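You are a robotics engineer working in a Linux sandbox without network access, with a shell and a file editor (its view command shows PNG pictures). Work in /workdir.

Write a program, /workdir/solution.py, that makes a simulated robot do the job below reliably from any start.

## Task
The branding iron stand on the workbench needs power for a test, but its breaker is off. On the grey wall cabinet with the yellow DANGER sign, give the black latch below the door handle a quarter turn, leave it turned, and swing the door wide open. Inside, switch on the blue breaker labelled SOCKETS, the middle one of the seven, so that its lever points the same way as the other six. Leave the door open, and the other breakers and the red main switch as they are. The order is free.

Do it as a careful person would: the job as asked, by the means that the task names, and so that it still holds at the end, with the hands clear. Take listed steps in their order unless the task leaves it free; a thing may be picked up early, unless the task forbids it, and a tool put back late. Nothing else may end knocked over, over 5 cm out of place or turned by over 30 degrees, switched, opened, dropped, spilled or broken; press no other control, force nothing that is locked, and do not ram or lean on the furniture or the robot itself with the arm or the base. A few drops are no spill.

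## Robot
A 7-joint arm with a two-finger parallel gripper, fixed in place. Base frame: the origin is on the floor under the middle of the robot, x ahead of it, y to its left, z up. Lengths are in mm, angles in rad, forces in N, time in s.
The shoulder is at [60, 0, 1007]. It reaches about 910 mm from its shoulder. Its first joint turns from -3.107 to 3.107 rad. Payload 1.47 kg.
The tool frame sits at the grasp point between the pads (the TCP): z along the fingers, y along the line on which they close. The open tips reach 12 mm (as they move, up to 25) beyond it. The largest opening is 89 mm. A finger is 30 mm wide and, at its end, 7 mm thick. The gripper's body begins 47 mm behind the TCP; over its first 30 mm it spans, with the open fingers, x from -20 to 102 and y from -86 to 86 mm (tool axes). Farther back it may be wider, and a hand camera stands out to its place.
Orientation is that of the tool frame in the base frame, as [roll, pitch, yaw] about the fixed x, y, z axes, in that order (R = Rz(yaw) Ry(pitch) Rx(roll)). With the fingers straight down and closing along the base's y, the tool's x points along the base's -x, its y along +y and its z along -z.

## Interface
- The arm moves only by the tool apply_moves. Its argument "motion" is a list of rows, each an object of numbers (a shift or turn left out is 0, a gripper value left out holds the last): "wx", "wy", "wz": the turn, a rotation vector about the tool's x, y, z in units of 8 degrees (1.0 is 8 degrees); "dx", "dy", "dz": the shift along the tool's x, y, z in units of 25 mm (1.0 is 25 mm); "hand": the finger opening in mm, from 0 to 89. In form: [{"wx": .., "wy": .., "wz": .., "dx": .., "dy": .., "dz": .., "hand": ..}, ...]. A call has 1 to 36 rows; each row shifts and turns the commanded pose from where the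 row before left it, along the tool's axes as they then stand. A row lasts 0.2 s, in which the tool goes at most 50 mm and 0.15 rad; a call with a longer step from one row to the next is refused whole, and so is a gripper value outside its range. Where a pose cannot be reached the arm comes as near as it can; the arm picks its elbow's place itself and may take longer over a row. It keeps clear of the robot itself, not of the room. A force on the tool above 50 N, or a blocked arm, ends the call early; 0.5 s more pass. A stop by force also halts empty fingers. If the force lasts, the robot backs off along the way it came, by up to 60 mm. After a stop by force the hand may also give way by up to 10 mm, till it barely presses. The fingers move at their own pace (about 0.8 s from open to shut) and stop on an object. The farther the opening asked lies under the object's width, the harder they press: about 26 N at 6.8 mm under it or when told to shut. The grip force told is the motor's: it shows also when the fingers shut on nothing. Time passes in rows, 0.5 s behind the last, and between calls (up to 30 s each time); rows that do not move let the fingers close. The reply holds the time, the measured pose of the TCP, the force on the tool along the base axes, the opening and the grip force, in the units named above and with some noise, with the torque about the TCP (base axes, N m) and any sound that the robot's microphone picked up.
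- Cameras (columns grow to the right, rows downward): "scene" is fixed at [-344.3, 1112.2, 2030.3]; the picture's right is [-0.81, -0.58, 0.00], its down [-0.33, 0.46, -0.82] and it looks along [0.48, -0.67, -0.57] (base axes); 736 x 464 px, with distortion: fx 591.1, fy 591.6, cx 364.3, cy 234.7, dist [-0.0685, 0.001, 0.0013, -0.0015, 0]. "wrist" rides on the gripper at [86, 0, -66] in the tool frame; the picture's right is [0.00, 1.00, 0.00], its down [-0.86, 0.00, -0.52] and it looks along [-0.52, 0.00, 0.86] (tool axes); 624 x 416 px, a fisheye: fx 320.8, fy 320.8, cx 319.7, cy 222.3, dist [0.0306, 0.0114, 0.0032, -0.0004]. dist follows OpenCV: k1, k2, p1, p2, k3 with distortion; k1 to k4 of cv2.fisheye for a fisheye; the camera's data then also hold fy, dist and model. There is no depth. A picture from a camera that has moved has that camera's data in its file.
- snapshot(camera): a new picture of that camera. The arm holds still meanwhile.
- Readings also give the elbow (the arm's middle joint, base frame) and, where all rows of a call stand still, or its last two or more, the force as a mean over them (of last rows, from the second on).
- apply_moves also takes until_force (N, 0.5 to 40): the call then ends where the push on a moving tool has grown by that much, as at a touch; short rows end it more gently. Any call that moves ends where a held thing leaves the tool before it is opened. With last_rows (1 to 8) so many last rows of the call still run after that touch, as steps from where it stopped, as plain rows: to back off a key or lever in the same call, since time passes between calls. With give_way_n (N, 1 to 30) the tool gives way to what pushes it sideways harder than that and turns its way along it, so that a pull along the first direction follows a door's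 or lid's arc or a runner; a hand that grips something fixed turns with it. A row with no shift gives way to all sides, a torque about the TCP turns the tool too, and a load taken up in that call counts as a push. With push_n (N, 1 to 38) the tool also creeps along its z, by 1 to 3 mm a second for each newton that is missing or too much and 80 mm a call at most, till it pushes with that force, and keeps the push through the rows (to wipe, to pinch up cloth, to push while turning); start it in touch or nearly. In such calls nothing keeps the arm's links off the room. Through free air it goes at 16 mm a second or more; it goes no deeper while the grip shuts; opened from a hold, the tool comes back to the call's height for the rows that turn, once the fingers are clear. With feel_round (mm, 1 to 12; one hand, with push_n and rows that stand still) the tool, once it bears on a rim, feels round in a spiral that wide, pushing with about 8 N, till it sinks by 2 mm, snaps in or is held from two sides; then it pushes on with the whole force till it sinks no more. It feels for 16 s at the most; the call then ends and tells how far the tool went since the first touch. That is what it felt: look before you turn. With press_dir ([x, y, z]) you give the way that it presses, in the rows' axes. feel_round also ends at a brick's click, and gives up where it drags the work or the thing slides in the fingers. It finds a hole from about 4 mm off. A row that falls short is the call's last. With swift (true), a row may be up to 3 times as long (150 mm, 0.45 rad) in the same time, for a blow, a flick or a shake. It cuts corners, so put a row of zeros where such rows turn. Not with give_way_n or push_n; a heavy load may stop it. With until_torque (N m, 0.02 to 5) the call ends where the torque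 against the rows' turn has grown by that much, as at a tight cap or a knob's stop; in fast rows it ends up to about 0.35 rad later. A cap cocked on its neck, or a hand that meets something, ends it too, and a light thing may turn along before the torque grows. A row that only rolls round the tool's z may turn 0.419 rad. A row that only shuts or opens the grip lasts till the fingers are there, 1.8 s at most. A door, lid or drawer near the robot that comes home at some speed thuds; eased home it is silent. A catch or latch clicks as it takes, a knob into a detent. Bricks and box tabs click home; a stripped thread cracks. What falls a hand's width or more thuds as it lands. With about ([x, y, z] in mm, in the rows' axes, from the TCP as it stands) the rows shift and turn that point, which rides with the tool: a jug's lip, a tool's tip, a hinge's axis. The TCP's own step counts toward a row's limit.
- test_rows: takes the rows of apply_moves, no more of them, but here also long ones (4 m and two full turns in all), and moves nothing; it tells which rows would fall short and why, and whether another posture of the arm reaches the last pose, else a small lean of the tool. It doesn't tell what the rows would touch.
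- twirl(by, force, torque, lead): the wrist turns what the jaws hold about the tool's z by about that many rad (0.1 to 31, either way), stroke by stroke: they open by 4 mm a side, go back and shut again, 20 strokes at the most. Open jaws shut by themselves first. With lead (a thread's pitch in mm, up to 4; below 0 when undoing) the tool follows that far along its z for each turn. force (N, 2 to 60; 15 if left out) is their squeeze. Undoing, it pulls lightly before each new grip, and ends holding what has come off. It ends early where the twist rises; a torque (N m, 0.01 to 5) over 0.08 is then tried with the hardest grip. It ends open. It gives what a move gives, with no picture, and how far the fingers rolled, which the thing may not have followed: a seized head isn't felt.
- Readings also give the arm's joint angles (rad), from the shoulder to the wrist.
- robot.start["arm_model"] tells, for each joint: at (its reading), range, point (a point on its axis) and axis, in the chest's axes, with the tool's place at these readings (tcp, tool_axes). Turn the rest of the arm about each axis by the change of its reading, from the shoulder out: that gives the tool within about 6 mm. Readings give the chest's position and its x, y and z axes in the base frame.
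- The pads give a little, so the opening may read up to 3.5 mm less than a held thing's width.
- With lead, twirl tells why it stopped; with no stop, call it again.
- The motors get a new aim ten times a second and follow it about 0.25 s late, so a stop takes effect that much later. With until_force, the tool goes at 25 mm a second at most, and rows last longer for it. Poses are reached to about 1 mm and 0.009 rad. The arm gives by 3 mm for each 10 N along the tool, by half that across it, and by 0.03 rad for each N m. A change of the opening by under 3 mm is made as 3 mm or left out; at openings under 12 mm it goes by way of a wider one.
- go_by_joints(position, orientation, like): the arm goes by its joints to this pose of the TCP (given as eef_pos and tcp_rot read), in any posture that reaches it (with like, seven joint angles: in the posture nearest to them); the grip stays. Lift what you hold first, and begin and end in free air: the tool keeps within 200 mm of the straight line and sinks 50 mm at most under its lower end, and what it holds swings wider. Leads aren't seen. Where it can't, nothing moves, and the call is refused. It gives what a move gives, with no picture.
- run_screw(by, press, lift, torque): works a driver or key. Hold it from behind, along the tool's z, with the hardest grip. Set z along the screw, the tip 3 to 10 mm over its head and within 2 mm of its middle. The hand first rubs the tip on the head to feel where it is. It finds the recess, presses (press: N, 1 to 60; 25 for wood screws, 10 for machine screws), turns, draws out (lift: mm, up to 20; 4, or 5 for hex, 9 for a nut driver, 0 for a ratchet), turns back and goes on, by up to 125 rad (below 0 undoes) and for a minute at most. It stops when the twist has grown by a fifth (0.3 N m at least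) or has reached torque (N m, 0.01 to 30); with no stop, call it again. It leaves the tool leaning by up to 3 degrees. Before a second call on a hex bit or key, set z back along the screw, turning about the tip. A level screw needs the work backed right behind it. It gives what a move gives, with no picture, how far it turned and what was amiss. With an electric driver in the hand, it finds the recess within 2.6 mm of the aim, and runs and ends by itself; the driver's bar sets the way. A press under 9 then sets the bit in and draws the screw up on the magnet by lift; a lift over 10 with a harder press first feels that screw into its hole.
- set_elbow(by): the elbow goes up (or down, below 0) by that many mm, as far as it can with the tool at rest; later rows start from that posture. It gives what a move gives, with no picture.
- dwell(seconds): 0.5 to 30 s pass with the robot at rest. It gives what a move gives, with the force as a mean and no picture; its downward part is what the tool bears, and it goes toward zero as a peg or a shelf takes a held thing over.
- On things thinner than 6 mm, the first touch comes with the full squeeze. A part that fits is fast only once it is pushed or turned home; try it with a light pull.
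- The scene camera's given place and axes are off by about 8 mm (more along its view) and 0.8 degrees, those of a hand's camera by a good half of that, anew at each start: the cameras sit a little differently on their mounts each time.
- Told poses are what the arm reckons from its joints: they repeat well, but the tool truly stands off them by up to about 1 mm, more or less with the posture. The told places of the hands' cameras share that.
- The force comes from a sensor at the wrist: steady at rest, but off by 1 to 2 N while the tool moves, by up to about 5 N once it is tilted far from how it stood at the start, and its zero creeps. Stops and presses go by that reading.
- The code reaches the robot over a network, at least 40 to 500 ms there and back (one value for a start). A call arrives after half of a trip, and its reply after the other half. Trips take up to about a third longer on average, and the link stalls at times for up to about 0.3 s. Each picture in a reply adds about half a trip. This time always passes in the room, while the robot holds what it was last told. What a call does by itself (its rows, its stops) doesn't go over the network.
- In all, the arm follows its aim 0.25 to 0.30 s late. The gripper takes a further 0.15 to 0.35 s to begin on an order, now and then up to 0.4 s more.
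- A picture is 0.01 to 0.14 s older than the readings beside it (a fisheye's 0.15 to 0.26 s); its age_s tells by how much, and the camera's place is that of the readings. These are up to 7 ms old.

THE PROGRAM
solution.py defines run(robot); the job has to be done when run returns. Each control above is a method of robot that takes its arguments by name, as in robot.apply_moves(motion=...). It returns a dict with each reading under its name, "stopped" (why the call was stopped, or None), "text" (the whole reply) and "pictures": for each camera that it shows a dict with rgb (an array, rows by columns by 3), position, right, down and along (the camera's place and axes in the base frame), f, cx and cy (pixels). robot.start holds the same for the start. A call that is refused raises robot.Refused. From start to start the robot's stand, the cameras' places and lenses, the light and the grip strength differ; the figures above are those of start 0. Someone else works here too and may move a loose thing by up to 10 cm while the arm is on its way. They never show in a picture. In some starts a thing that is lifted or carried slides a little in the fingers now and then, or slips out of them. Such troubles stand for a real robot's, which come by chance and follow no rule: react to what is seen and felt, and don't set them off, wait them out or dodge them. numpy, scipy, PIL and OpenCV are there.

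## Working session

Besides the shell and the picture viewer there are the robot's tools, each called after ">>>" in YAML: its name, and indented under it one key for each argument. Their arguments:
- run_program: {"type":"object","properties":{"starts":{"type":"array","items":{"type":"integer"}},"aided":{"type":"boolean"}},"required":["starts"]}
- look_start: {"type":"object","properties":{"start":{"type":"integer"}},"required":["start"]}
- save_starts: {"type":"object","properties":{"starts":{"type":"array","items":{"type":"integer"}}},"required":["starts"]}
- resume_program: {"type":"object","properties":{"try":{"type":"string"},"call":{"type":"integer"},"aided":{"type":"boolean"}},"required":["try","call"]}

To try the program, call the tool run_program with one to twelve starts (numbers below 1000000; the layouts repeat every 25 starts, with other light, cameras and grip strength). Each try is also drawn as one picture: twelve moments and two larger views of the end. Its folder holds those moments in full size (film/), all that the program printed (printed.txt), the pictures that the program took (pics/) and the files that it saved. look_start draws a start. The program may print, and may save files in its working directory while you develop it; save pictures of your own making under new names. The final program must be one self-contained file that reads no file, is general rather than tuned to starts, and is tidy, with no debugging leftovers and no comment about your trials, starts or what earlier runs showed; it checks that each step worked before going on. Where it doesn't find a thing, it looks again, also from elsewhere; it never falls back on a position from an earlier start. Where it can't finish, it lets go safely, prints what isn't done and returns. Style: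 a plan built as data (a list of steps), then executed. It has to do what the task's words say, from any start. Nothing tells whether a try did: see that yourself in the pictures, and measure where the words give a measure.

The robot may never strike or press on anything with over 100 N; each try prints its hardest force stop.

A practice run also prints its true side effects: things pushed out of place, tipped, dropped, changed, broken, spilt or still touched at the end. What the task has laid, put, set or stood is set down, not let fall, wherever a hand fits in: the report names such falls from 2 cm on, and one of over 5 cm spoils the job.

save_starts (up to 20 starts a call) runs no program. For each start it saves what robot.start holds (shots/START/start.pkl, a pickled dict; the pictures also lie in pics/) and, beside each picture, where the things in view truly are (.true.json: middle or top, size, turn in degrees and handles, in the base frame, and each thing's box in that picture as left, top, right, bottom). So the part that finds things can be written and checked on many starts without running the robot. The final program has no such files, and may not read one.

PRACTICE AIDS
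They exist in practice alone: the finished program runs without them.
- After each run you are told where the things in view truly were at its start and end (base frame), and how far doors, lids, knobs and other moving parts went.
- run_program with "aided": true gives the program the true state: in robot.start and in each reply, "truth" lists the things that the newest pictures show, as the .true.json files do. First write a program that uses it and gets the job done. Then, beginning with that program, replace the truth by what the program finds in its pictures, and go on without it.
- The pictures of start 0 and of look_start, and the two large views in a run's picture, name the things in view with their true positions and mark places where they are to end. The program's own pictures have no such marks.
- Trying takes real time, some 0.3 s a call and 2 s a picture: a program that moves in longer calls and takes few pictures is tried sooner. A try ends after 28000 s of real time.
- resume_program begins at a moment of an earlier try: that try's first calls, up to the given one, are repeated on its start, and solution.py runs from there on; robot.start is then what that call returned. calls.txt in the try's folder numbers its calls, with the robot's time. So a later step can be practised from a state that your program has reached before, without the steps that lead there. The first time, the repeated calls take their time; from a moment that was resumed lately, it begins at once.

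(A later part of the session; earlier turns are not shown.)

>>> run_program:
  starts: [0,2]
  aided: true

```text
start 0: the program ran to its end; ended at 214 s after 141 calls; force stops 0; side effects: none; picture: runs/014_start0/film.png
truly, at the start (base frame, mm): distribution board door latch middle [596.0, 98.0, 1150.0], turned to -0.0 degrees (shut 0.0, open 90.0); distribution board door middle [630.0, 349.0, 1300.0], turned to 0.0 degrees (shut 0.0, open 110.0); distribution board main switch middle [667.0, -10.0, 1305.0], turned to 90.0 degrees (shut 0.0, open 90.0)
truly, at the end (base frame, mm): distribution board door middle [355.0, 719.0, 1300.0], turned to 110.0 degrees (shut 0.0, open 110.0); sockets breaker middle [698.0, 350.0, 1303.0], turned to 30.0 degrees (shut -30.0, open 30.0); machines breaker middle [698.0, 420.0, 1303.0], turned to 30.0 degrees (shut -30.0, open 30.0); lights breaker middle [698.0, 280.0, 1303.0], turned to 30.0 degrees (shut -30.0, open 30.0); air breaker middle [698.0, 490.0, 1303.0], turned to 30.0 degrees (shut -30.0, open 30.0); door breaker middle [698.0, 210.0, 1303.0], turned to 30.0 degrees (shut -30.0, open 30.0); crane breaker middle [698.0, 560.0, 1303.0], turned to 30.0 degrees (shut -30.0, open 30.0); heat breaker middle [698.0, 140.0, 1303.0], turned to 30.0 degrees (shut -30.0, open 30.0); distribution board main switch middle [667.0, -10.0, 1305.0], turned to 90.0 degrees (shut 0.0, open 90.0)
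truly, parts that move: distribution board door latch turns from 0 (shut) to 90 (open) degrees: -0 at the start, -0 to 90 on the way, 90 at the end; distribution board door turns from 0 (shut) to 110 (open) degrees: 0 at the start, 0 to 110 on the way, 110 at the end; distribution board main switch turns from 0 (shut) to 90 (open) degrees: 90 at the start, 90 to 90 on the way, 90 at the end; sockets breaker turns from -30 (shut) to 30 (open) degrees: -30 at the start, -30 to 30 on the way, 30 at the end; machines breaker turns from -30 (shut) to 30 (open) degrees: 30 at the start, 30 to 30 on the way, 30 at the end; air breaker turns from -30 (shut) to 30 (open) degrees: 30 at the start, 30 to 30 on the way, 30 at the end; lights breaker turns from -30 (shut) to 30 (open) degrees: 30 at the start, 30 to 30 on the way, 30 at the end; crane breaker turns from -30 (shut) to 30 (open) degrees: 30 at the start, 30 to 30 on the way, 30 at the end
push 2.3 [-0.9 -0.7 -1.7]
  . 200.3 n 1 [667.1, 342.1, 1292.8] z [ 0.93  0.26 -0.27] roll -0.1 F [-4.3, -1.7, -3.4] T [-0.01, 0.16, 0.06] w 0.0 19.1 q [ 0.54  0.68  0.61  0.52  1.99 -0.9  -2.44]  []
   rise 13.8 push 4.0 [-4.3 -1.7 -3.4]
  . 201.1 n 1 [667.1, 342.2, 1292.8] z [ 0.93  0.25 -0.27] roll -0.1 F [-2.8, -1.1, -3.4] T [-0.02, 0.18, 0.04] w 0.0 19.4 q [ 0.55  0.7   0.61  0.49  1.98 -0.92 -2.46]  ['out of reach, approached as far as the arm can: row 1 (row 1: the arm is stretched; short by 5.0 mm and 0.0 rad)']
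   rise 13.8 push 4.0 [-2.8 -1.1 -3.4]
  . 202.5 n 1 [666.2, 342.0, 1293.3] z [ 0.93  0.25 -0.27] roll -0.1 F [-0.5, 0.2, -5.1] T [-0.03, 0.26, 0.07] w 0.0 19.1 q [ 0.47  0.71  0.89  0.54  1.74 -0.97 -2.4 ]  []
   rise 14.3 push 5.7 [-0.5  0.2 -5.1]
  . 203.5 n 1 [666.1, 342.0, 1293.4] z [ 0.93  0.25 -0.27] roll -0.1 F [-0.6, 0.7, -6.2] T [-0.04, 0.28, 0.09] w 0.0 18.7 q [ 0.47  0.71  0.89  0.54  1.74 -0.97 -2.4 ]  ['out of reach, approached as far as the arm can: row 1 (row 1: the arm is stretched; short by 5.0 mm and 0.0 rad)']
   rise 14.4 push 6.8 [-0.6  0.7 -6.2]
  . 204.3 n 1 [665.6, 341.5, 1293.7] z [ 0.93  0.26 -0.27] roll -0.1 F [-1.4, 1.6, -8.6] T [-0.06, 0.35, 0.13] w 0.0 18.9 q [ 0.48  0.73  0.9   0.5   1.74 -0.98 -2.44]  []
   rise 14.7 push 9.2 [-1.4  1.6 -8.6]
  . 205.1 n 1 [665.6, 341.5, 1293.7] z [ 0.93  0.26 -0.27] roll -0.1 F [-2.0, 1.5, -8.6] T [-0.07, 0.33, 0.11] w 0.0 18.7 q [ 0.48  0.73  0.9   0.5   1.74 -0.98 -2.44]  ['out of reach, approached as far as the arm can: row 1 (row 1: the arm is stretched; short by 5.0 mm and 0.0 rad)']
   rise 14.7 push 9.2 [-2.   1.5 -8.6]
  . 206.7 n 1 [666.6, 342.0, 1276.2] z [ 0.93  0.25 -0.26] roll 0.3 F [-0.7, -0.4, 0.8] T [-0.02, 0.1, 0.04] w 0.0 19.1 q [ 0.42  0.54  0.65  0.9   1.86 -0.8  -2.17]  []
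  . 207.9 n 3 [611.1, 341.9, 1268.6] z [ 0.93  0.25 -0.26] roll -0.2 F [-0.2, -0.4, 1.0] T [-0.03, 0.14, 0.04] w 0.0 19.3 q [ 0.4   0.29  0.6   1.31  1.82 -0.75 -1.88]  []
  . 210.1 n 4 [572.0, 349.0, 1298.4] z [ 1. -0. -0.] roll -0.0 F [-0.6, -0.6, 1.5] T [0.01, 0.21, 0.1] w 0.0 19.2 q [ 0.66  0.39  0.49  1.37  1.32 -1.15 -1.41]  []
  . snap [('rd door latch', 90.0), ('on board door', 110.0), ('ckets breaker', 30.0)]
== draw the hand clear
  . 212.8 n 4 [482.0, 350.3, 1340.1] z [ 1. -0.  0.] roll 0.0 F [-0.6, -0.5, 1.2] T [0.0, 0.19, 0.07] w 0.0 19.2 q [ 0.74  0.25  0.55  1.42  1.42 -1.29 -1.51]  []
  . snap [('rd door latch', 90.0), ('on board door', 110.0), ('ckets breaker', 30.0)]

start 2: the program ran to its end; ended at 223 s after 136 calls; force stops 1, the hardest at 50 N; side effects: none; picture: runs/014_start2/film.png
truly, at the start (base frame, mm): distribution board door latch middle [546.0, 98.0, 1150.0], turned to -0.0 degrees (shut 0.0, open 90.0); distribution board door middle [580.0, 349.0, 1300.0], turned to 0.0 degrees (shut 0.0, open 110.0); distribution board main switch middle [617.0, -10.0, 1305.0], turned to 90.0 degrees (shut 0.0, open 90.0)
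truly, at the end (base frame, mm): distribution board door middle [305.0, 719.0, 1300.0], turned to 110.0 degrees (shut 0.0, open 110.0); sockets breaker middle [648.0, 350.0, 1303.0], turned to 30.0 degrees (shut -30.0, open 30.0); machines breaker middle [648.0, 420.0, 1303.0], turned to 30.0 degrees (shut -30.0, open 30.0); lights breaker middle [648.0, 280.0, 1303.0], turned to 30.0 degrees (shut -30.0, open 30.0); air breaker middle [648.0, 490.0, 1303.0], turned to 30.0 degrees (shut -30.0, open 30.0); door breaker middle [648.0, 210.0, 1303.0], turned to 30.0 degrees (shut -30.0, open 30.0); crane breaker middle [648.0, 560.0, 1303.0], turned to 30.0 degrees (shut -30.0, open 30.0); heat breaker middle [648.0, 140.0, 1303.0], turned to 30.0 degrees (shut -30.0, open 30.0); distribution board main switch middle [617.0, -10.0, 1305.0], turned to 90.0 degrees (shut 0.0, open 90.0)
truly, parts that move: distribution board door latch turns from 0 (shut) to 90 (open) degrees: -0 at the start, -0 to 90 on the way, 90 at the end; distribution board door turns from 0 (shut) to 110 (open) degrees: 0 at the start, 0 to 110 on the way, 110 at the end; distribution board main switch turns from 0 (shut) to 90 (open) degrees: 90 at the start, 90 to 90 on the way, 90 at the end; sockets breaker turns from -30 (shut) to 30 (open) degrees: -30 at the start, -30 to 30 on the way, 30 at the end; machines breaker turns from -30 (shut) to 30 (open) degrees: 30 at the start, 30 to 30 on the way, 30 at the end; air breaker turns from -30 (shut) to 30 (open) degrees: 30 at the start, 30 to 30 on the way, 30 at the end; lights breaker turns from -30 (shut) to 30 (open) degrees: 30 at the start, 30 to 30 on the way, 30 at the end; crane breaker turns from -30 (shut) to 30 (open) degrees: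 30 at the start, 30 to 30 on the way, 30 at the end
z [ 0.93  0.25 -0.26] roll 0.3 F [-2.7, 0.0, -1.3] T [-0.04, 0.14, -0.17] w 0.0 0.0 q [ 0.73  0.34  0.13  1.1   2.14 -0.71 -2.15]  []
   rise 8.1 push 2.2 [-2.7  0.  -1.3]
  . 208.6 n 1 [620.1, 343.0, 1291.3] z [ 0.93  0.25 -0.26] roll 0.2 F [-1.0, 0.9, -0.8] T [-0.05, 0.13, -0.15] w 0.0 0.1 q [ 0.73  0.35  0.14  1.07  2.15 -0.72 -2.17]  ['heard: click']
   rise 12.3 push 1.7 [-1.   0.9 -0.8]
  . 209.5 n 1 [620.1, 343.1, 1291.6] z [ 0.93  0.25 -0.27] roll 0.3 F [-2.0, 0.1, -5.4] T [-0.07, 0.26, -0.18] w 0.0 0.0 q [ 0.72  0.35  0.15  1.05  2.16 -0.73 -2.19]  []
   rise 12.6 push 6.3 [-2.   0.1 -5.4]
  . 210.4 n 1 [619.8, 342.8, 1291.9] z [ 0.93  0.25 -0.27] roll 0.3 F [-3.2, -1.0, -10.5] T [-0.08, 0.39, -0.18] w 0.0 0.3 q [ 0.71  0.36  0.16  1.02  2.18 -0.75 -2.22]  []
   rise 12.9 push 11.4 [ -3.2  -1.  -10.5]
  . 211.3 n 1 [619.8, 342.8, 1292.0] z [ 0.93  0.25 -0.28] roll 0.3 F [-3.9, -1.4, -12.4] T [-0.08, 0.43, -0.2] w 0.0 0.6 q [ 0.7   0.37  0.17  1.    2.19 -0.76 -2.23]  []
   rise 13.0 push 13.3 [ -3.9  -1.4 -12.4]
  . 212.2 n 1 [619.7, 342.9, 1292.3] z [ 0.93  0.24 -0.29] roll 0.4 F [-5.3, -3.0, -16.6] T [-0.08, 0.54, -0.24] w 0.3 0.7 q [ 0.7   0.39  0.18  0.98  2.2  -0.78 -2.25]  []
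   rise 13.3 push 17.5 [ -5.3  -3.  -16.6]
  . 213.1 n 1 [619.6, 343.1, 1292.4] z [ 0.93  0.24 -0.29] roll 0.5 F [-5.5, -2.3, -19.4] T [-0.1, 0.62, -0.21] w 0.3 0.7 q [ 0.69  0.39  0.19  0.95  2.21 -0.79 -2.28]  []
   rise 13.4 push 20.3 [ -5.5  -2.3 -19.4]
  . 214.2 n 1 [620.6, 343.0, 1288.3] z [ 0.93  0.25 -0.26] roll 0.2 F [-0.7, 0.9, 0.8] T [-0.06, 0.11, -0.15] w 0.0 0.0 q [ 0.73  0.34  0.13  1.1   2.13 -0.71 -2.14]  []
  . 215.5 n 3 [561.0, 342.5, 1266.6] z [ 0.93  0.25 -0.26] roll 0.3 F [-0.7, 0.7, 0.5] T [-0.05, 0.08, -0.13] w 0.0 0.1 q [ 0.87  0.13  0.08  1.51  1.89 -0.71 -1.79]  []
  . 216.5 n 1 [560.5, 342.8, 1269.7] z [ 0.93  0.25 -0.26] roll -0.2 F [-0.5, 0.7, 0.9] T [-0.05, 0.12, -0.14] w 0.0 0.1 q [ 0.87  0.13  0.09  1.49  1.9  -0.71 -1.8 ]  []
  . 218.0 n 4 [522.1, 350.0, 1297.5] z [ 1. -0. -0.] roll -0.2 F [-0.4, 1.0, 1.4] T [0.02, 0.2, -0.17] w 0.0 0.1 q [ 1.13  0.26 -0.03  1.53  1.47 -1.11 -1.33]  []
  . snap [('rd door latch', 90.0), ('on board door', 110.0), ('ckets breaker', 30.0)]
== draw the hand clear
  . 221.1 n 4 [432.3, 350.9, 1339.3] z [ 1.  0. -0.] roll 0.3 F [-0.3, 1.1, 1.4] T [0.03, 0.22, -0.16] w 0.0 0.0 q [ 1.23  0.15  0.06  1.52  1.54 -1.29 -1.48]  []
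  . snap [('rd door latch', 90.0), ('on board door', 110.0), ('ckets breaker', 30.0)]
```

```bash
cd /workdir; cut -c1-260 runs/014_start2/printed.txt | head -110
```

```text
== raise the hand to look ahead
  . 0.9 n 1 [326.3, 17.4, 1229.6] z [-0. -0. -1.] roll -90.0 F [0.0, -0.1, 0.0] T [0.01, 0.0, 0.0] w 88.8 0.1 q [ 0.77 -0.61 -0.36  1.74 -0.22  1.96 -2.76]  []
== find the cabinet's door
  . 24.5 n 1 [330.7, 100.1, 1329.9] z [0.95 0.26 0.17] roll -0.2 F [-0.6, 1.1, 1.5] T [-0.01, 0.23, -0.19] w 88.8 0.0 q [ 1.09 -1.07  0.12  2.61  1.48 -0.9  -1.46]  []
  . snap [('rd door latch', -0.0), ('on board door', 0.0)]
  . 28.0 n 6 [331.2, 239.9, 1330.1] z [0.95 0.25 0.17] roll -0.3 F [-0.5, 1.4, 1.4] T [0.0, 0.21, -0.22] w 88.8 0.1 q [ 1.   -0.57  0.34  2.41  1.39 -1.08 -1.13]  []
  . snap [('rd door latch', -0.0), ('on board door', 0.0)]
  . 32.2 n 9 [329.7, 29.7, 1330.7] z [0.95 0.26 0.17] roll 0.1 F [-0.5, 1.2, 1.3] T [0.0, 0.2, -0.19] w 88.8 0.1 q [ 1.13 -1.3   0.02  2.6   1.6  -0.86 -1.79]  []
  . snap [('rd door latch', -0.0), ('on board door', 0.0)]
== find the latch and the handle
  . 36.5 n 1 [441.1, 154.5, 1290.3] z [ 1.  0. -0.] roll 0.0 F [-0.6, 1.2, 1.3] T [0.02, 0.2, -0.18] w 88.8 0.0 q [ 0.87 -0.48  0.12  2.35  1.42 -0.99 -1.2 ]  []
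  . snap [('rd door latch', -0.0), ('on board door', 0.0)]
  . 39.5 n 4 [442.0, 55.2, 1289.7] z [1. 0. 0.] roll -0.0 F [-0.4, 1.0, 1.1] T [0.02, 0.17, -0.16] w 88.8 0.1 q [ 0.83 -0.76 -0.04  2.51  1.37 -0.82 -1.33]  []
  . snap [('rd door latch', -0.0), ('on board door', 0.0)]
  . 42.6 n 4 [441.9, 105.0, 1219.8] z [ 1. -0.  0.] roll 0.0 F [-0.1, 1.0, 1.1] T [0.02, 0.18, -0.16] w 88.8 0.1 q [ 0.87 -0.59  0.01  2.69  1.19 -0.99 -0.93]  []
  . snap [('rd door latch', -0.0), ('on board door', 0.0)]
== give the latch a quarter turn
  . 45.6 n 4 [476.2, 104.9, 1150.0] z [ 1. -0. -0.] roll -0.0 F [-0.4, 1.0, 1.1] T [0.02, 0.17, -0.17] w 88.8 0.2 q [ 0.84 -0.37 -0.12  2.82  0.84 -1.09 -0.53]  []
  . 47.4 n 1 [476.2, 104.7, 1149.8] z [ 1. -0. -0.] roll -0.0 F [-0.5, 1.0, 1.2] T [0.03, 0.18, -0.16] w 0.0 18.2 q [ 0.83 -0.37 -0.12  2.82  0.84 -1.09 -0.53]  []
  . 50.6 n 20 [497.6, 104.9, 1150.3] z [ 1. -0. -0.] roll -0.0 F [-1.2, 1.0, 1.4] T [0.02, 0.2, -0.17] w 0.0 22.2 q [ 0.81 -0.31 -0.16  2.77  0.77 -1.08 -0.49] stopped in row 13: the force on the tool changed b []
   front 49.39999999999998 [ 525.   41. 1150.]
  . 51.5 n 1 [475.7, 104.9, 1149.9] z [ 1.    0.01 -0.  ] roll -0.0 F [-0.3, 1.0, 1.2] T [0.03, 0.18, -0.15] w 0.0 17.9 q [ 0.82 -0.38 -0.12  2.82  0.82 -1.08 -0.52]  []
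  . 53.1 n 1 [476.0, 104.4, 1150.0] z [1. 0. 0.] roll -0.1 F [-0.4, 1.0, 1.2] T [0.03, 0.18, -0.17] w 44.5 0.1 q [ 0.82 -0.37 -0.12  2.83  0.81 -1.09 -0.51]  []
  . 56.8 n 9 [517.4, 105.1, 1149.1] z [ 1. -0. -0.] roll -0.0 F [-0.5, 1.2, 1.3] T [0.03, 0.18, -0.19] w 44.5 0.0 q [ 0.78 -0.25 -0.18  2.72  0.7  -1.06 -0.45]  []
  . 58.5 n 1 [517.1, 105.6, 1149.7] z [ 1. -0. -0.] roll -0.0 F [-0.5, 1.8, 1.2] T [-0.05, 0.21, -0.02] w 16.0 27.5 q [ 0.78 -0.25 -0.18  2.72  0.7  -1.06 -0.45]  []
  . 60.6 n 1 [517.1, 105.6, 1149.7] z [ 1. -0. -0.] roll -0.0 F [-2.7, 0.4, 1.4] T [-0.01, 0.14, -0.18] w 16.0 27.8 q [ 0.78 -0.25 -0.18  2.72  0.7  -1.06 -0.45]  []
  . 63.5 n 1 [516.4, 105.6, 1149.6] z [ 1. -0. -0.] roll -0.0 F [-0.1, 2.1, 0.9] T [-0.03, 0.22, -0.22] w 16.0 27.6 q [ 0.78 -0.25 -0.18  2.72  0.72 -1.06 -0.46]  []
  . 67.0 n 4 [516.6, 105.5, 1150.1] z [ 1. -0. -0.] roll 14.6 F [-0.9, 0.5, 1.3] T [0.23, 0.33, -0.02] w 16.0 27.9 q [ 0.74 -0.25 -0.14  2.72  0.71 -1.05 -0.7 ]  []
  . 69.7 n 4 [516.5, 105.4, 1150.0] z [ 1. -0. -0.] roll 29.5 F [-0.5, 0.5, 1.3] T [0.32, -0.01, -0.26] w 16.0 27.7 q [ 0.7  -0.25 -0.11  2.73  0.7  -1.05 -0.94]  []
  . 72.5 n 4 [516.5, 105.3, 1150.0] z [ 1. -0. -0.] roll 44.7 F [-0.6, 0.4, 1.3] T [0.35, 0.07, -0.06] w 16.0 27.7 q [ 0.65 -0.25 -0.07  2.73  0.7  -1.05 -1.2 ]  []
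  . 75.2 n 4 [515.7, 105.6, 1150.2] z [ 1. -0. -0.] roll 59.5 F [-0.5, 1.2, 1.3] T [0.35, 0.08, -0.17] w 16.0 28.4 q [ 0.61 -0.25 -0.03  2.73  0.7  -1.04 -1.45]  []
  . 77.9 n 4 [516.3, 105.4, 1150.2] z [ 1. -0.  0.] roll 74.8 F [-0.3, 1.0, 1.3] T [0.27, 0.16, -0.16] w 16.0 27.7 q [ 0.57 -0.25  0.    2.73  0.69 -1.03 -1.7 ]  []
  . 83.5 n 34 [515.9, 105.4, 1150.3] z [ 1. -0. -0.] roll 93.7 F [-0.2, 0.9, 2.6] T [0.16, 0.17, -0.17] w 16.0 27.5 q [ 0.58 -0.25  0.    2.73  0.69 -1.03 -2.04] stopped in row 19: the torque grew by the amount a []
   felt [ 524.4   55.6 1150.3] drag 0.34975065095529323 True
  . 85.0 n 1 [515.9, 105.4, 1150.3] z [ 1. -0. -0.] roll 93.6 F [-0.3, 1.1, 1.2] T [0.03, 0.18, -0.18] w 44.8 0.1 q [ 0.58 -0.25  0.    2.73  0.69 -1.03 -2.04]  []
  . 86.1 n 2 [477.8, 105.0, 1150.6] z [ 1. -0. -0.] roll 93.6 F [-0.4, 1.0, 1.4] T [0.03, 0.2, -0.17] w 44.8 0.0 q [ 0.6  -0.37  0.07  2.83  0.81 -1.04 -2.09]  []
  . 89.7 n 14 [441.4, 106.1, 1219.7] z [1. 0. 0.] roll 0.2 F [-0.4, 1.2, 1.3] T [0.03, 0.19, -0.19] w 44.8 0.0 q [ 0.9  -0.59 -0.    2.69  1.18 -1.   -0.93]  []
  . snap [('rd door latch', 90.0), ('on board door', 0.2)]
  . 92.9 n 1 [441.4, 105.9, 1219.6] z [ 1. -0.  0.] roll 0.2 F [-0.6, 1.1, 1.2] T [0.03, 0.18, -0.17] w 88.5 0.1 q [ 0.89 -0.59  0.    2.69  1.19 -1.   -0.93]  []
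  . snap [('rd door latch', 90.0), ('on board door', 0.2)]
== pull the door ajar
  . 101.0 n 1 [475.9, 77.6, 1321.2] z [ 0.86  0.4  -0.31] roll 0.1 F [-0.8, 0.9, 0.7] T [-0.07, 0.07, -0.17] w 35.6 0.0 q [ 0.36 -0.81 -0.16  2.34  0.36  0.39 -0.51]  []
  . 104.3 n 13 [530.6, 103.7, 1301.7] z [ 0.86  0.4  -0.31] roll 0.1 F [-1.0, 0.6, 0.9] T [-0.07, 0.07, -0.13] w 35.6 0.0 q [ 0.46 -0.62 -0.2   2.29  0.4   0.24 -0.55]  []
  . 105.8 n 1 [530.4, 104.1, 1301.7] z [ 0.86  0.4  -0.31] roll -0.2 F [-1.0, 0.9, 1.1] T [-0.1, 0.36, -0.13] w 11.5 27.9 q [ 0.46 -0.62 -0.2   2.29  0.4   0.25 -0.54]  []
  . 107.7 n 3 [503.0, 106.6, 1301.9] z [ 0.86  0.41 -0.31] roll -0.2 F [-0.3, 2.2, 0.7] T [0.2, 0.03, -0.28] w 11.5 28.4 q [ 0.41 -0.71 -0.15  2.35  0.39  0.27 -0.51]  []
  . 109.5 n 3 [476.2, 110.5, 1301.9] z [ 0.85  0.43 -0.3 ] roll -0.2 F [-0.7, -1.0, 0.6] T [0.24, -0.02, -0.31] w 11.5 28.0 q [ 0.41 -0.8  -0.13  2.4   0.38  0.31 -0.5 ]  []
  . 111.3 n 3 [448.3, 116.6, 1301.7] z [ 0.84  0.43 -0.31] roll -0.3 F [0.0, 1.8, 0.9] T [0.17, 0.14, -0.24] w 11.5 28.6 q [ 0.37 -0.89 -0.08  2.45  0.37  0.36 -0.45]  []
  . 113.1 n 3 [422.2, 123.1, 1301.9] z [ 0.84  0.44 -0.31] roll -0.2 F [-0.7, -0.5, 0.5] T [0.46, 0.06, -0.33] w 11.5 28.4 q [ 0.34 -0.97 -0.04  2.48  0.37  0.41 -0.42]  []
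  . 115.0 n 3 [396.0, 131.6, 1301.7] z [ 0.83  0.46 -0.31] roll -0.1 F [-0.3, 2.0, 0.6] T [0.53, 0.15, -0.27] w 11.5 27.5 q [ 0.34 -1.06 -0.    2.52  0.37  0.45 -0.39]  []
  . 116.8 n 3 [370.3, 141.7, 1301.9] z [ 0.83  0.47 -0.31] roll -0.2 F [-0.2, 1.7, 0.6] T [0.51, 0.1, -0.32] w 11.5 28.1 q [ 0.33 -1.13  0.04  2.55  0.37  0.5  -0.35]  []
  . 118.6 n 3 [344.4, 153.1, 1301.8] z [ 0.83  0.48 -0.3 ] roll -0.0 F [-0.6, 0.2, 2.9] T [0.68, 0.2, -0.26] w 11.5 27.8 q [ 0.32 -1.21  0.09  2.57  0.37  0.55 -0.3 ]  []
  . 119.8 n 1 [336.8, 156.8, 1301.7] z [ 0.82  0.48 -0.31] roll 0.0 F [-0.8, 0.1, 0.7] T [0.58, 0.12, -0.34] w 11.5 28.0 q [ 0.32 -1.23  0.09  2.56  0.37  0.58 -0.29]  []
  . 121.2 n 1 [335.9, 157.2, 1302.8] z [ 0.82  0.48 -0.32] roll 0.9 F [-0.8, 0.6, 0.6] T [-0.07, 0.04, -0.15] w 30.5 0.0 q [ 0.32 -1.23  0.09  2.55  0.36  0.59 -0.3 ]  []
  . 123.4 n 2 [304.9, 138.3, 1314.6] z [ 0.82  0.48 -0.32] roll 0.9 F [-0.9, 0.8, 0.5] T [-0.07, 0.04, -0.17] w 30.5 0.0 q [ 0.31 -1.33  0.06  2.53  0.34  0.71 -0.28]  []
== swing the door wide open
  . 127.6 n 4 [282.7, 57.7, 1299.8] z [ 0.67  0.67 -0.31] roll 0.3 F [-0.8, 0.8, 0.5] T [-0.1, 0.03, -0.18] w 30.5 0.0 q [ 0.48 -1.46 -0.29  2.51  0.27  0.95 -0.56]  []
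  . 129.1 n 1 [282.9, 56.8, 1300.1] z [ 0.67  0.67 -0.31] roll 0.3 F [-0.8, 0.9, 0.6] T [-0.1, 0.04, -0.18] w 0.0 20.4 q [ 0.47 -1.46 -0.29  2.51  0.27  0.96 -0.56]  []
  . 140.9 n 14 [445.5, 143.2, 1340.1] z [-0.17  0.95 -0.26] roll -0.2 F [-0.4, 0.8, 0.6] T [-0.13, -0.02, -0.05] w 0.0 20.5 q [ 1.72 -0.97 -1.03  1.66  0.31  1.34 -1.09]  []
  . 165.5 n 28 [159.6, 590.1, 1341.6] z [-0.24  0.93 -0.26] roll 0.0 F [0.0, 0.6, 0.8] T [-0.14, -0.02, 0.01] w 0.0 21.0 q [ 1.92 -0.2  -0.53  1.77  0.94  0.48 -1.1 ]  []
  . 172.4 n 28 [181.6, 727.5, 1338.9] z [-0.25  0.93 -0.26] roll -0.0 F [-0.8, -1.9, 0.2] T [-0.15, -0.03, 0.01] w 0.0 0.1 q [ 1.73  0.41 -0.64  1.12  1.3   0.76 -1.11] stopped in row 22: the force on the tool passed it []
   drag 0.4123105625617661 True 109.7330229044068
  . 174.5 n 6 [176.6, 578.4, 1341.0] z [-0.17  0.95 -0.26] roll -0.0 F [-0.4, 0.8, 0.9] T [-0.17, -0.02, -0.04] w 0.0 0.0 q [ 1.94 -0.25 -0.54  1.83  0.81  0.39 -0.99]  []
== find the seven breakers
  . 181.1 n 4 [451.6, 400.4, 1340.4] z [1. 0. 0.] roll 0.0 F [-0.4, 1.0, 1.3] T [0.02, 0.19, -0.18] w 0.0 0.1 q [ 1.23  0.37  0.06  1.19  1.55 -1.29 -1.58]  []
  . snap [('rd door latch', 90.0), ('on board door', 110.0), ('ckets breaker', -30.0)]
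  . 184.5 n 5 [451.9, 299.8, 1339.5] z [ 1. -0.  0.] roll -0.0 F [-0.4, 1.0, 1.5] T [0.02, 0.23, -0.17] w 0.0 0.2 q [ 1.16  0.    0.04  1.71  1.52 -1.21 -1.42]  []
  . snap [('rd door latch', 90.0), ('on board door', 110.0), ('ckets breaker', -30.0)]
  . 187.6 n 4 [522.1, 349.8, 1300.9] z [1. 0. 0.] roll 0.0 F [-0.2, 1.0, 1.6] T [0.02, 0.24, -0.17] w 0.0 0.1 q [ 1.1   0.26  0.    1.52  1.47 -1.11 -1.35]  []
  . snap [('rd door latch', 90.0), ('on board door', 110.0), ('ckets breaker', -30.0)]
== switch on the SOCKETS breaker
  . 190.7 n 4 [560.7, 343.2, 1251.5] z [ 0.93  0.25 -0.26] roll -0.2 F [-0.5, 0.7, 0.9] T [-0.05, 0.12, -0.14] w 0.0 0.0 q [ 0.95  0.11  0.    1.59  1.82 -0.68 -1.68]  []
  . 193.8 n 12 [620.4, 343.0, 1251.4] z [ 0.93  0.25 -0.26] roll 0.3 F [-0.6, 0.9, 0.9] T [-0.05, 0.1, -0.17] w 0.0 0.0 q [ 0.83  0.27  0.02  1.34  1.97 -0.61 -1.89]  []
  . 196.0 n 1 [620.0, 342.9, 1255.1] z [ 0.93  0.25 -0.26] roll 0.2 F [-0.7, 0.8, 1.0] T [-0.05, 0.11, -0.15] w 0.0 0.0 q [ 0.82  0.28  0.03  1.32  1.99 -0.62 -1.92]  []
   rise -23.9 push -0.1 [-0.7  0.8  1. ]
  . 196.9 n 1 [620.4, 342.7, 1258.1] z [ 0.93  0.25 -0.26] roll 0.3 F [-0.6, 0.9, 0.8] T [-0.05, 0.1, -0.16] w 0.0 0.0 q [ 0.81  0.28  0.03  1.3   2.   -0.63 -1.94]  []
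   rise -20.9 push 0.1 [-0.6  0.9  0.8]
  . 197.8 n 1 [620.3, 343.1, 1260.5] z [ 0.93  0.25 -0.26] roll 0.3 F [-0.6, 0.8, 0.8] T [-0.05, 0.1, -0.15] w 0.0 0.0 q [ 0.8   0.28  0.04  1.28  2.02 -0.63 -1.96]  []
   rise -18.5 push 0.1 [-0.6  0.8  0.8]
  . 198.7 n 1 [620.0, 343.1, 1264.2] z [ 0.93  0.25 -0.26] roll 0.3 F [-0.7, 0.8, 0.7] T [-0.04, 0.09, -0.15] w 0.0 0.1 q [ 0.79  0.29  0.05  1.26  2.04 -0.64 -1.98]  []
   rise -14.8 push 0.2 [-0.7  0.8  0.7]
  . 200.4 n 1 [620.0, 342.9, 1266.5] z [ 0.93  0.25 -0.26] roll 0.3 F [-1.9, 0.2, -3.5] T [-0.04, 0.15, -0.18] w 0.0 0.5 q [ 0.78  0.3   0.06  1.24  2.06 -0.65 -2.01]  []
   rise -12.5 push 4.4 [-1.9  0.2 -3.5]
  . 201.3 n 1 [619.8, 342.9, 1266.8] z [ 0.93  0.25 -0.27] roll 0.4 F [-3.0, -0.2, -8.0] T [-0.04, 0.22, -0.17] w 0.0 0.1 q [ 0.78  0.3   0.07  1.23  2.07 -0.66 -2.03]  []
   rise -12.2 push 8.9 [-3.  -0.2 -8. ]
  . 202.2 n 1 [619.6, 343.0, 1267.4] z [ 0.93  0.25 -0.27] roll 0.3 F [-4.2, -1.5, -11.4] T [-0.03, 0.28, -0.18] w 0.0 0.8 q [ 0.77  0.3   0.08  1.21  2.09 -0.67 -2.05]  []
   rise -11.6 push 12.3 [ -4.2  -1.5 -11.4]
  . 203.2 n 1 [619.3, 343.0, 1267.8] z [ 0.93  0.24 -0.28] roll 0.4 F [-8.4, -4.0, -16.2] T [0.0, 0.28, -0.24] w 0.3 1.2 q [ 0.76  0.31  0.09  1.19  2.1  -0.68 -2.07]  []
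   rise -11.2 push 17.1 [ -8.4  -4.  -16.2]
  . 204.1 n 1 [619.1, 343.3, 1268.3] z [ 0.93  0.24 -0.28] roll 0.4 F [-8.8, -3.9, -18.5] T [-0.01, 0.34, -0.24] w 0.3 1.4 q [ 0.76  0.32  0.1   1.18  2.11 -0.69 -2.09]  []
   rise -10.7 push 19.4 [ -8.8  -3.9 -18.5]
  . 205.0 n 1 [616.9, 342.7, 1286.9] z [ 0.93  0.25 -0.26] roll 0.1 F [-3.0, 1.7, -0.2] T [-0.08, 0.08, -0.23] w 0.0 0.2 q [ 0.75  0.32  0.11  1.13  2.12 -0.7  -2.12]  []
   rise 7.9 push 1.1 [-3.   1.7 -0.2]
  . 206.7 n 1 [619.6, 342.6, 1284.9] z [ 0.93  0.25 -0.26] roll 0.3 F [-0.6, 0.8, 0.9] T [-0.06, 0.11, -0.14] w 0.0 0.0 q [ 0.74  0.33  0.12  1.12  2.13 -0.7  -2.13]  []
   rise 5.9 push 0.0 [-0.6  0.8  0.9]
  . 207.6 n 1 [620.0, 342.9, 1287.1] z [ 0.93  0.25 -0.26] roll 0.3 F [-2.7, 0.0, -1.3] T [-0.04, 0.14, -0.17] w 0.0 0.0 q [ 0.73  0.34  0.13  1.1   2.14 -0.71 -2.15]  []
   rise 8.1 push 2.2 [-2.7  0.  -1.3]
  . 208.6 n 1 [620.1, 343.0, 1291.3] z [ 0.93  0.25 -0.26] roll 0.2 F [-1.0, 0.9, -0.8] T [-0.05, 0.13, -0.15] w 0.0 0.1 q [ 0.73  0.35  0.14  1.07  2.15 -0.72 -2.17]  ['heard: click']
   rise 12.3 push 1.7 [-1.   0.9 -0.8]
  . 209.5 n 1 [620.1, 343.1, 1291.6] z [ 0.93  0.25 -0.27] roll 0.3 F [-2.0, 0.1, -5.4] T [-0.07, 0.26, -0.18] w 0.0 0.0 q [ 0.72  0.35  0.15  1.05  2.16 -0.73 -2.19]  []
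   rise 12.6 push 6.3 [-2.   0.1 -5.4]
  . 210.4 n 1 [619.8, 342.8, 1291.9] z [ 0.93  0.25 -0.27] roll 0.3 F [-3.2, -1.0, -10.5] T [-0.08, 0.39, -0.18] w 0.0 0.3 q [ 0.71  0.36  0.16  1.02  2.18 -0.75 -2.22]  []
   rise 12.9 push 11.4 [ -3.2  -1.  -10.5]
  . 211.3 n 1 [619.8, 342.8, 1292.0] z [ 0.93  0.25 -0.28] roll 0.3 F [-3.9, -1.4, -12.4] T [-0.08, 0.43, -0.2] w 0.0 0.6 q [ 0.7   0.37  0.17  1.    2.19 -0.76 -2.23]  []
   rise 13.0 push 13.3 [ -3.9  -1.4 -12.4]
  . 212.2 n 1 [619.7, 342.9, 1292.3] z [ 0.93  0.24 -0.29] roll 0.4 F [-5.3, -3.0, -16.6] T [-0.08, 0.54, -0.24] w 0.3 0.7 q [ 0.7   0.39  0.18  0.98  2.2  -0.78 -2.25]  []
   rise 13.3 push 17.5 [ -5.3  -3.  -16.6]
  . 213.1 n 1 [619.6, 343.1, 1292.4] z [ 0.93  0.24 -0.29] roll 0.5 F [-5.5, -2.3, -19.4] T [-0.1, 0.62, -0.21] w 0.3 0.7 q [ 0.69  0.39  0.19  0.95  2.21 -0.79 -2.28]  []
   rise 13.4 push 20.3 [ -5.5  -2.3 -19.4]
  . 214.2 n 1 [620.6, 343.0, 1288.3] z [ 0.93  0.25 -0.26] roll 0.2 F [-0.7, 0.9, 0.8] T [-0.06, 0.11, -0.15] w 0.0 0.0 q [ 0.73  0.34  0.13  1.1   2.13 -0.71 -2.14]  []
  . 215.5 n 3 [561.0, 342.5, 1266.6] z [ 0.93  0.25 -0.26] roll 0.3 F [-0.7, 0.7, 0.5] T [-0.05, 0.08, -0.13] w 0.0 0.1 q [ 0.87  0.13  0.08  1.51  1.89 -0.71 -1.79]  []
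```

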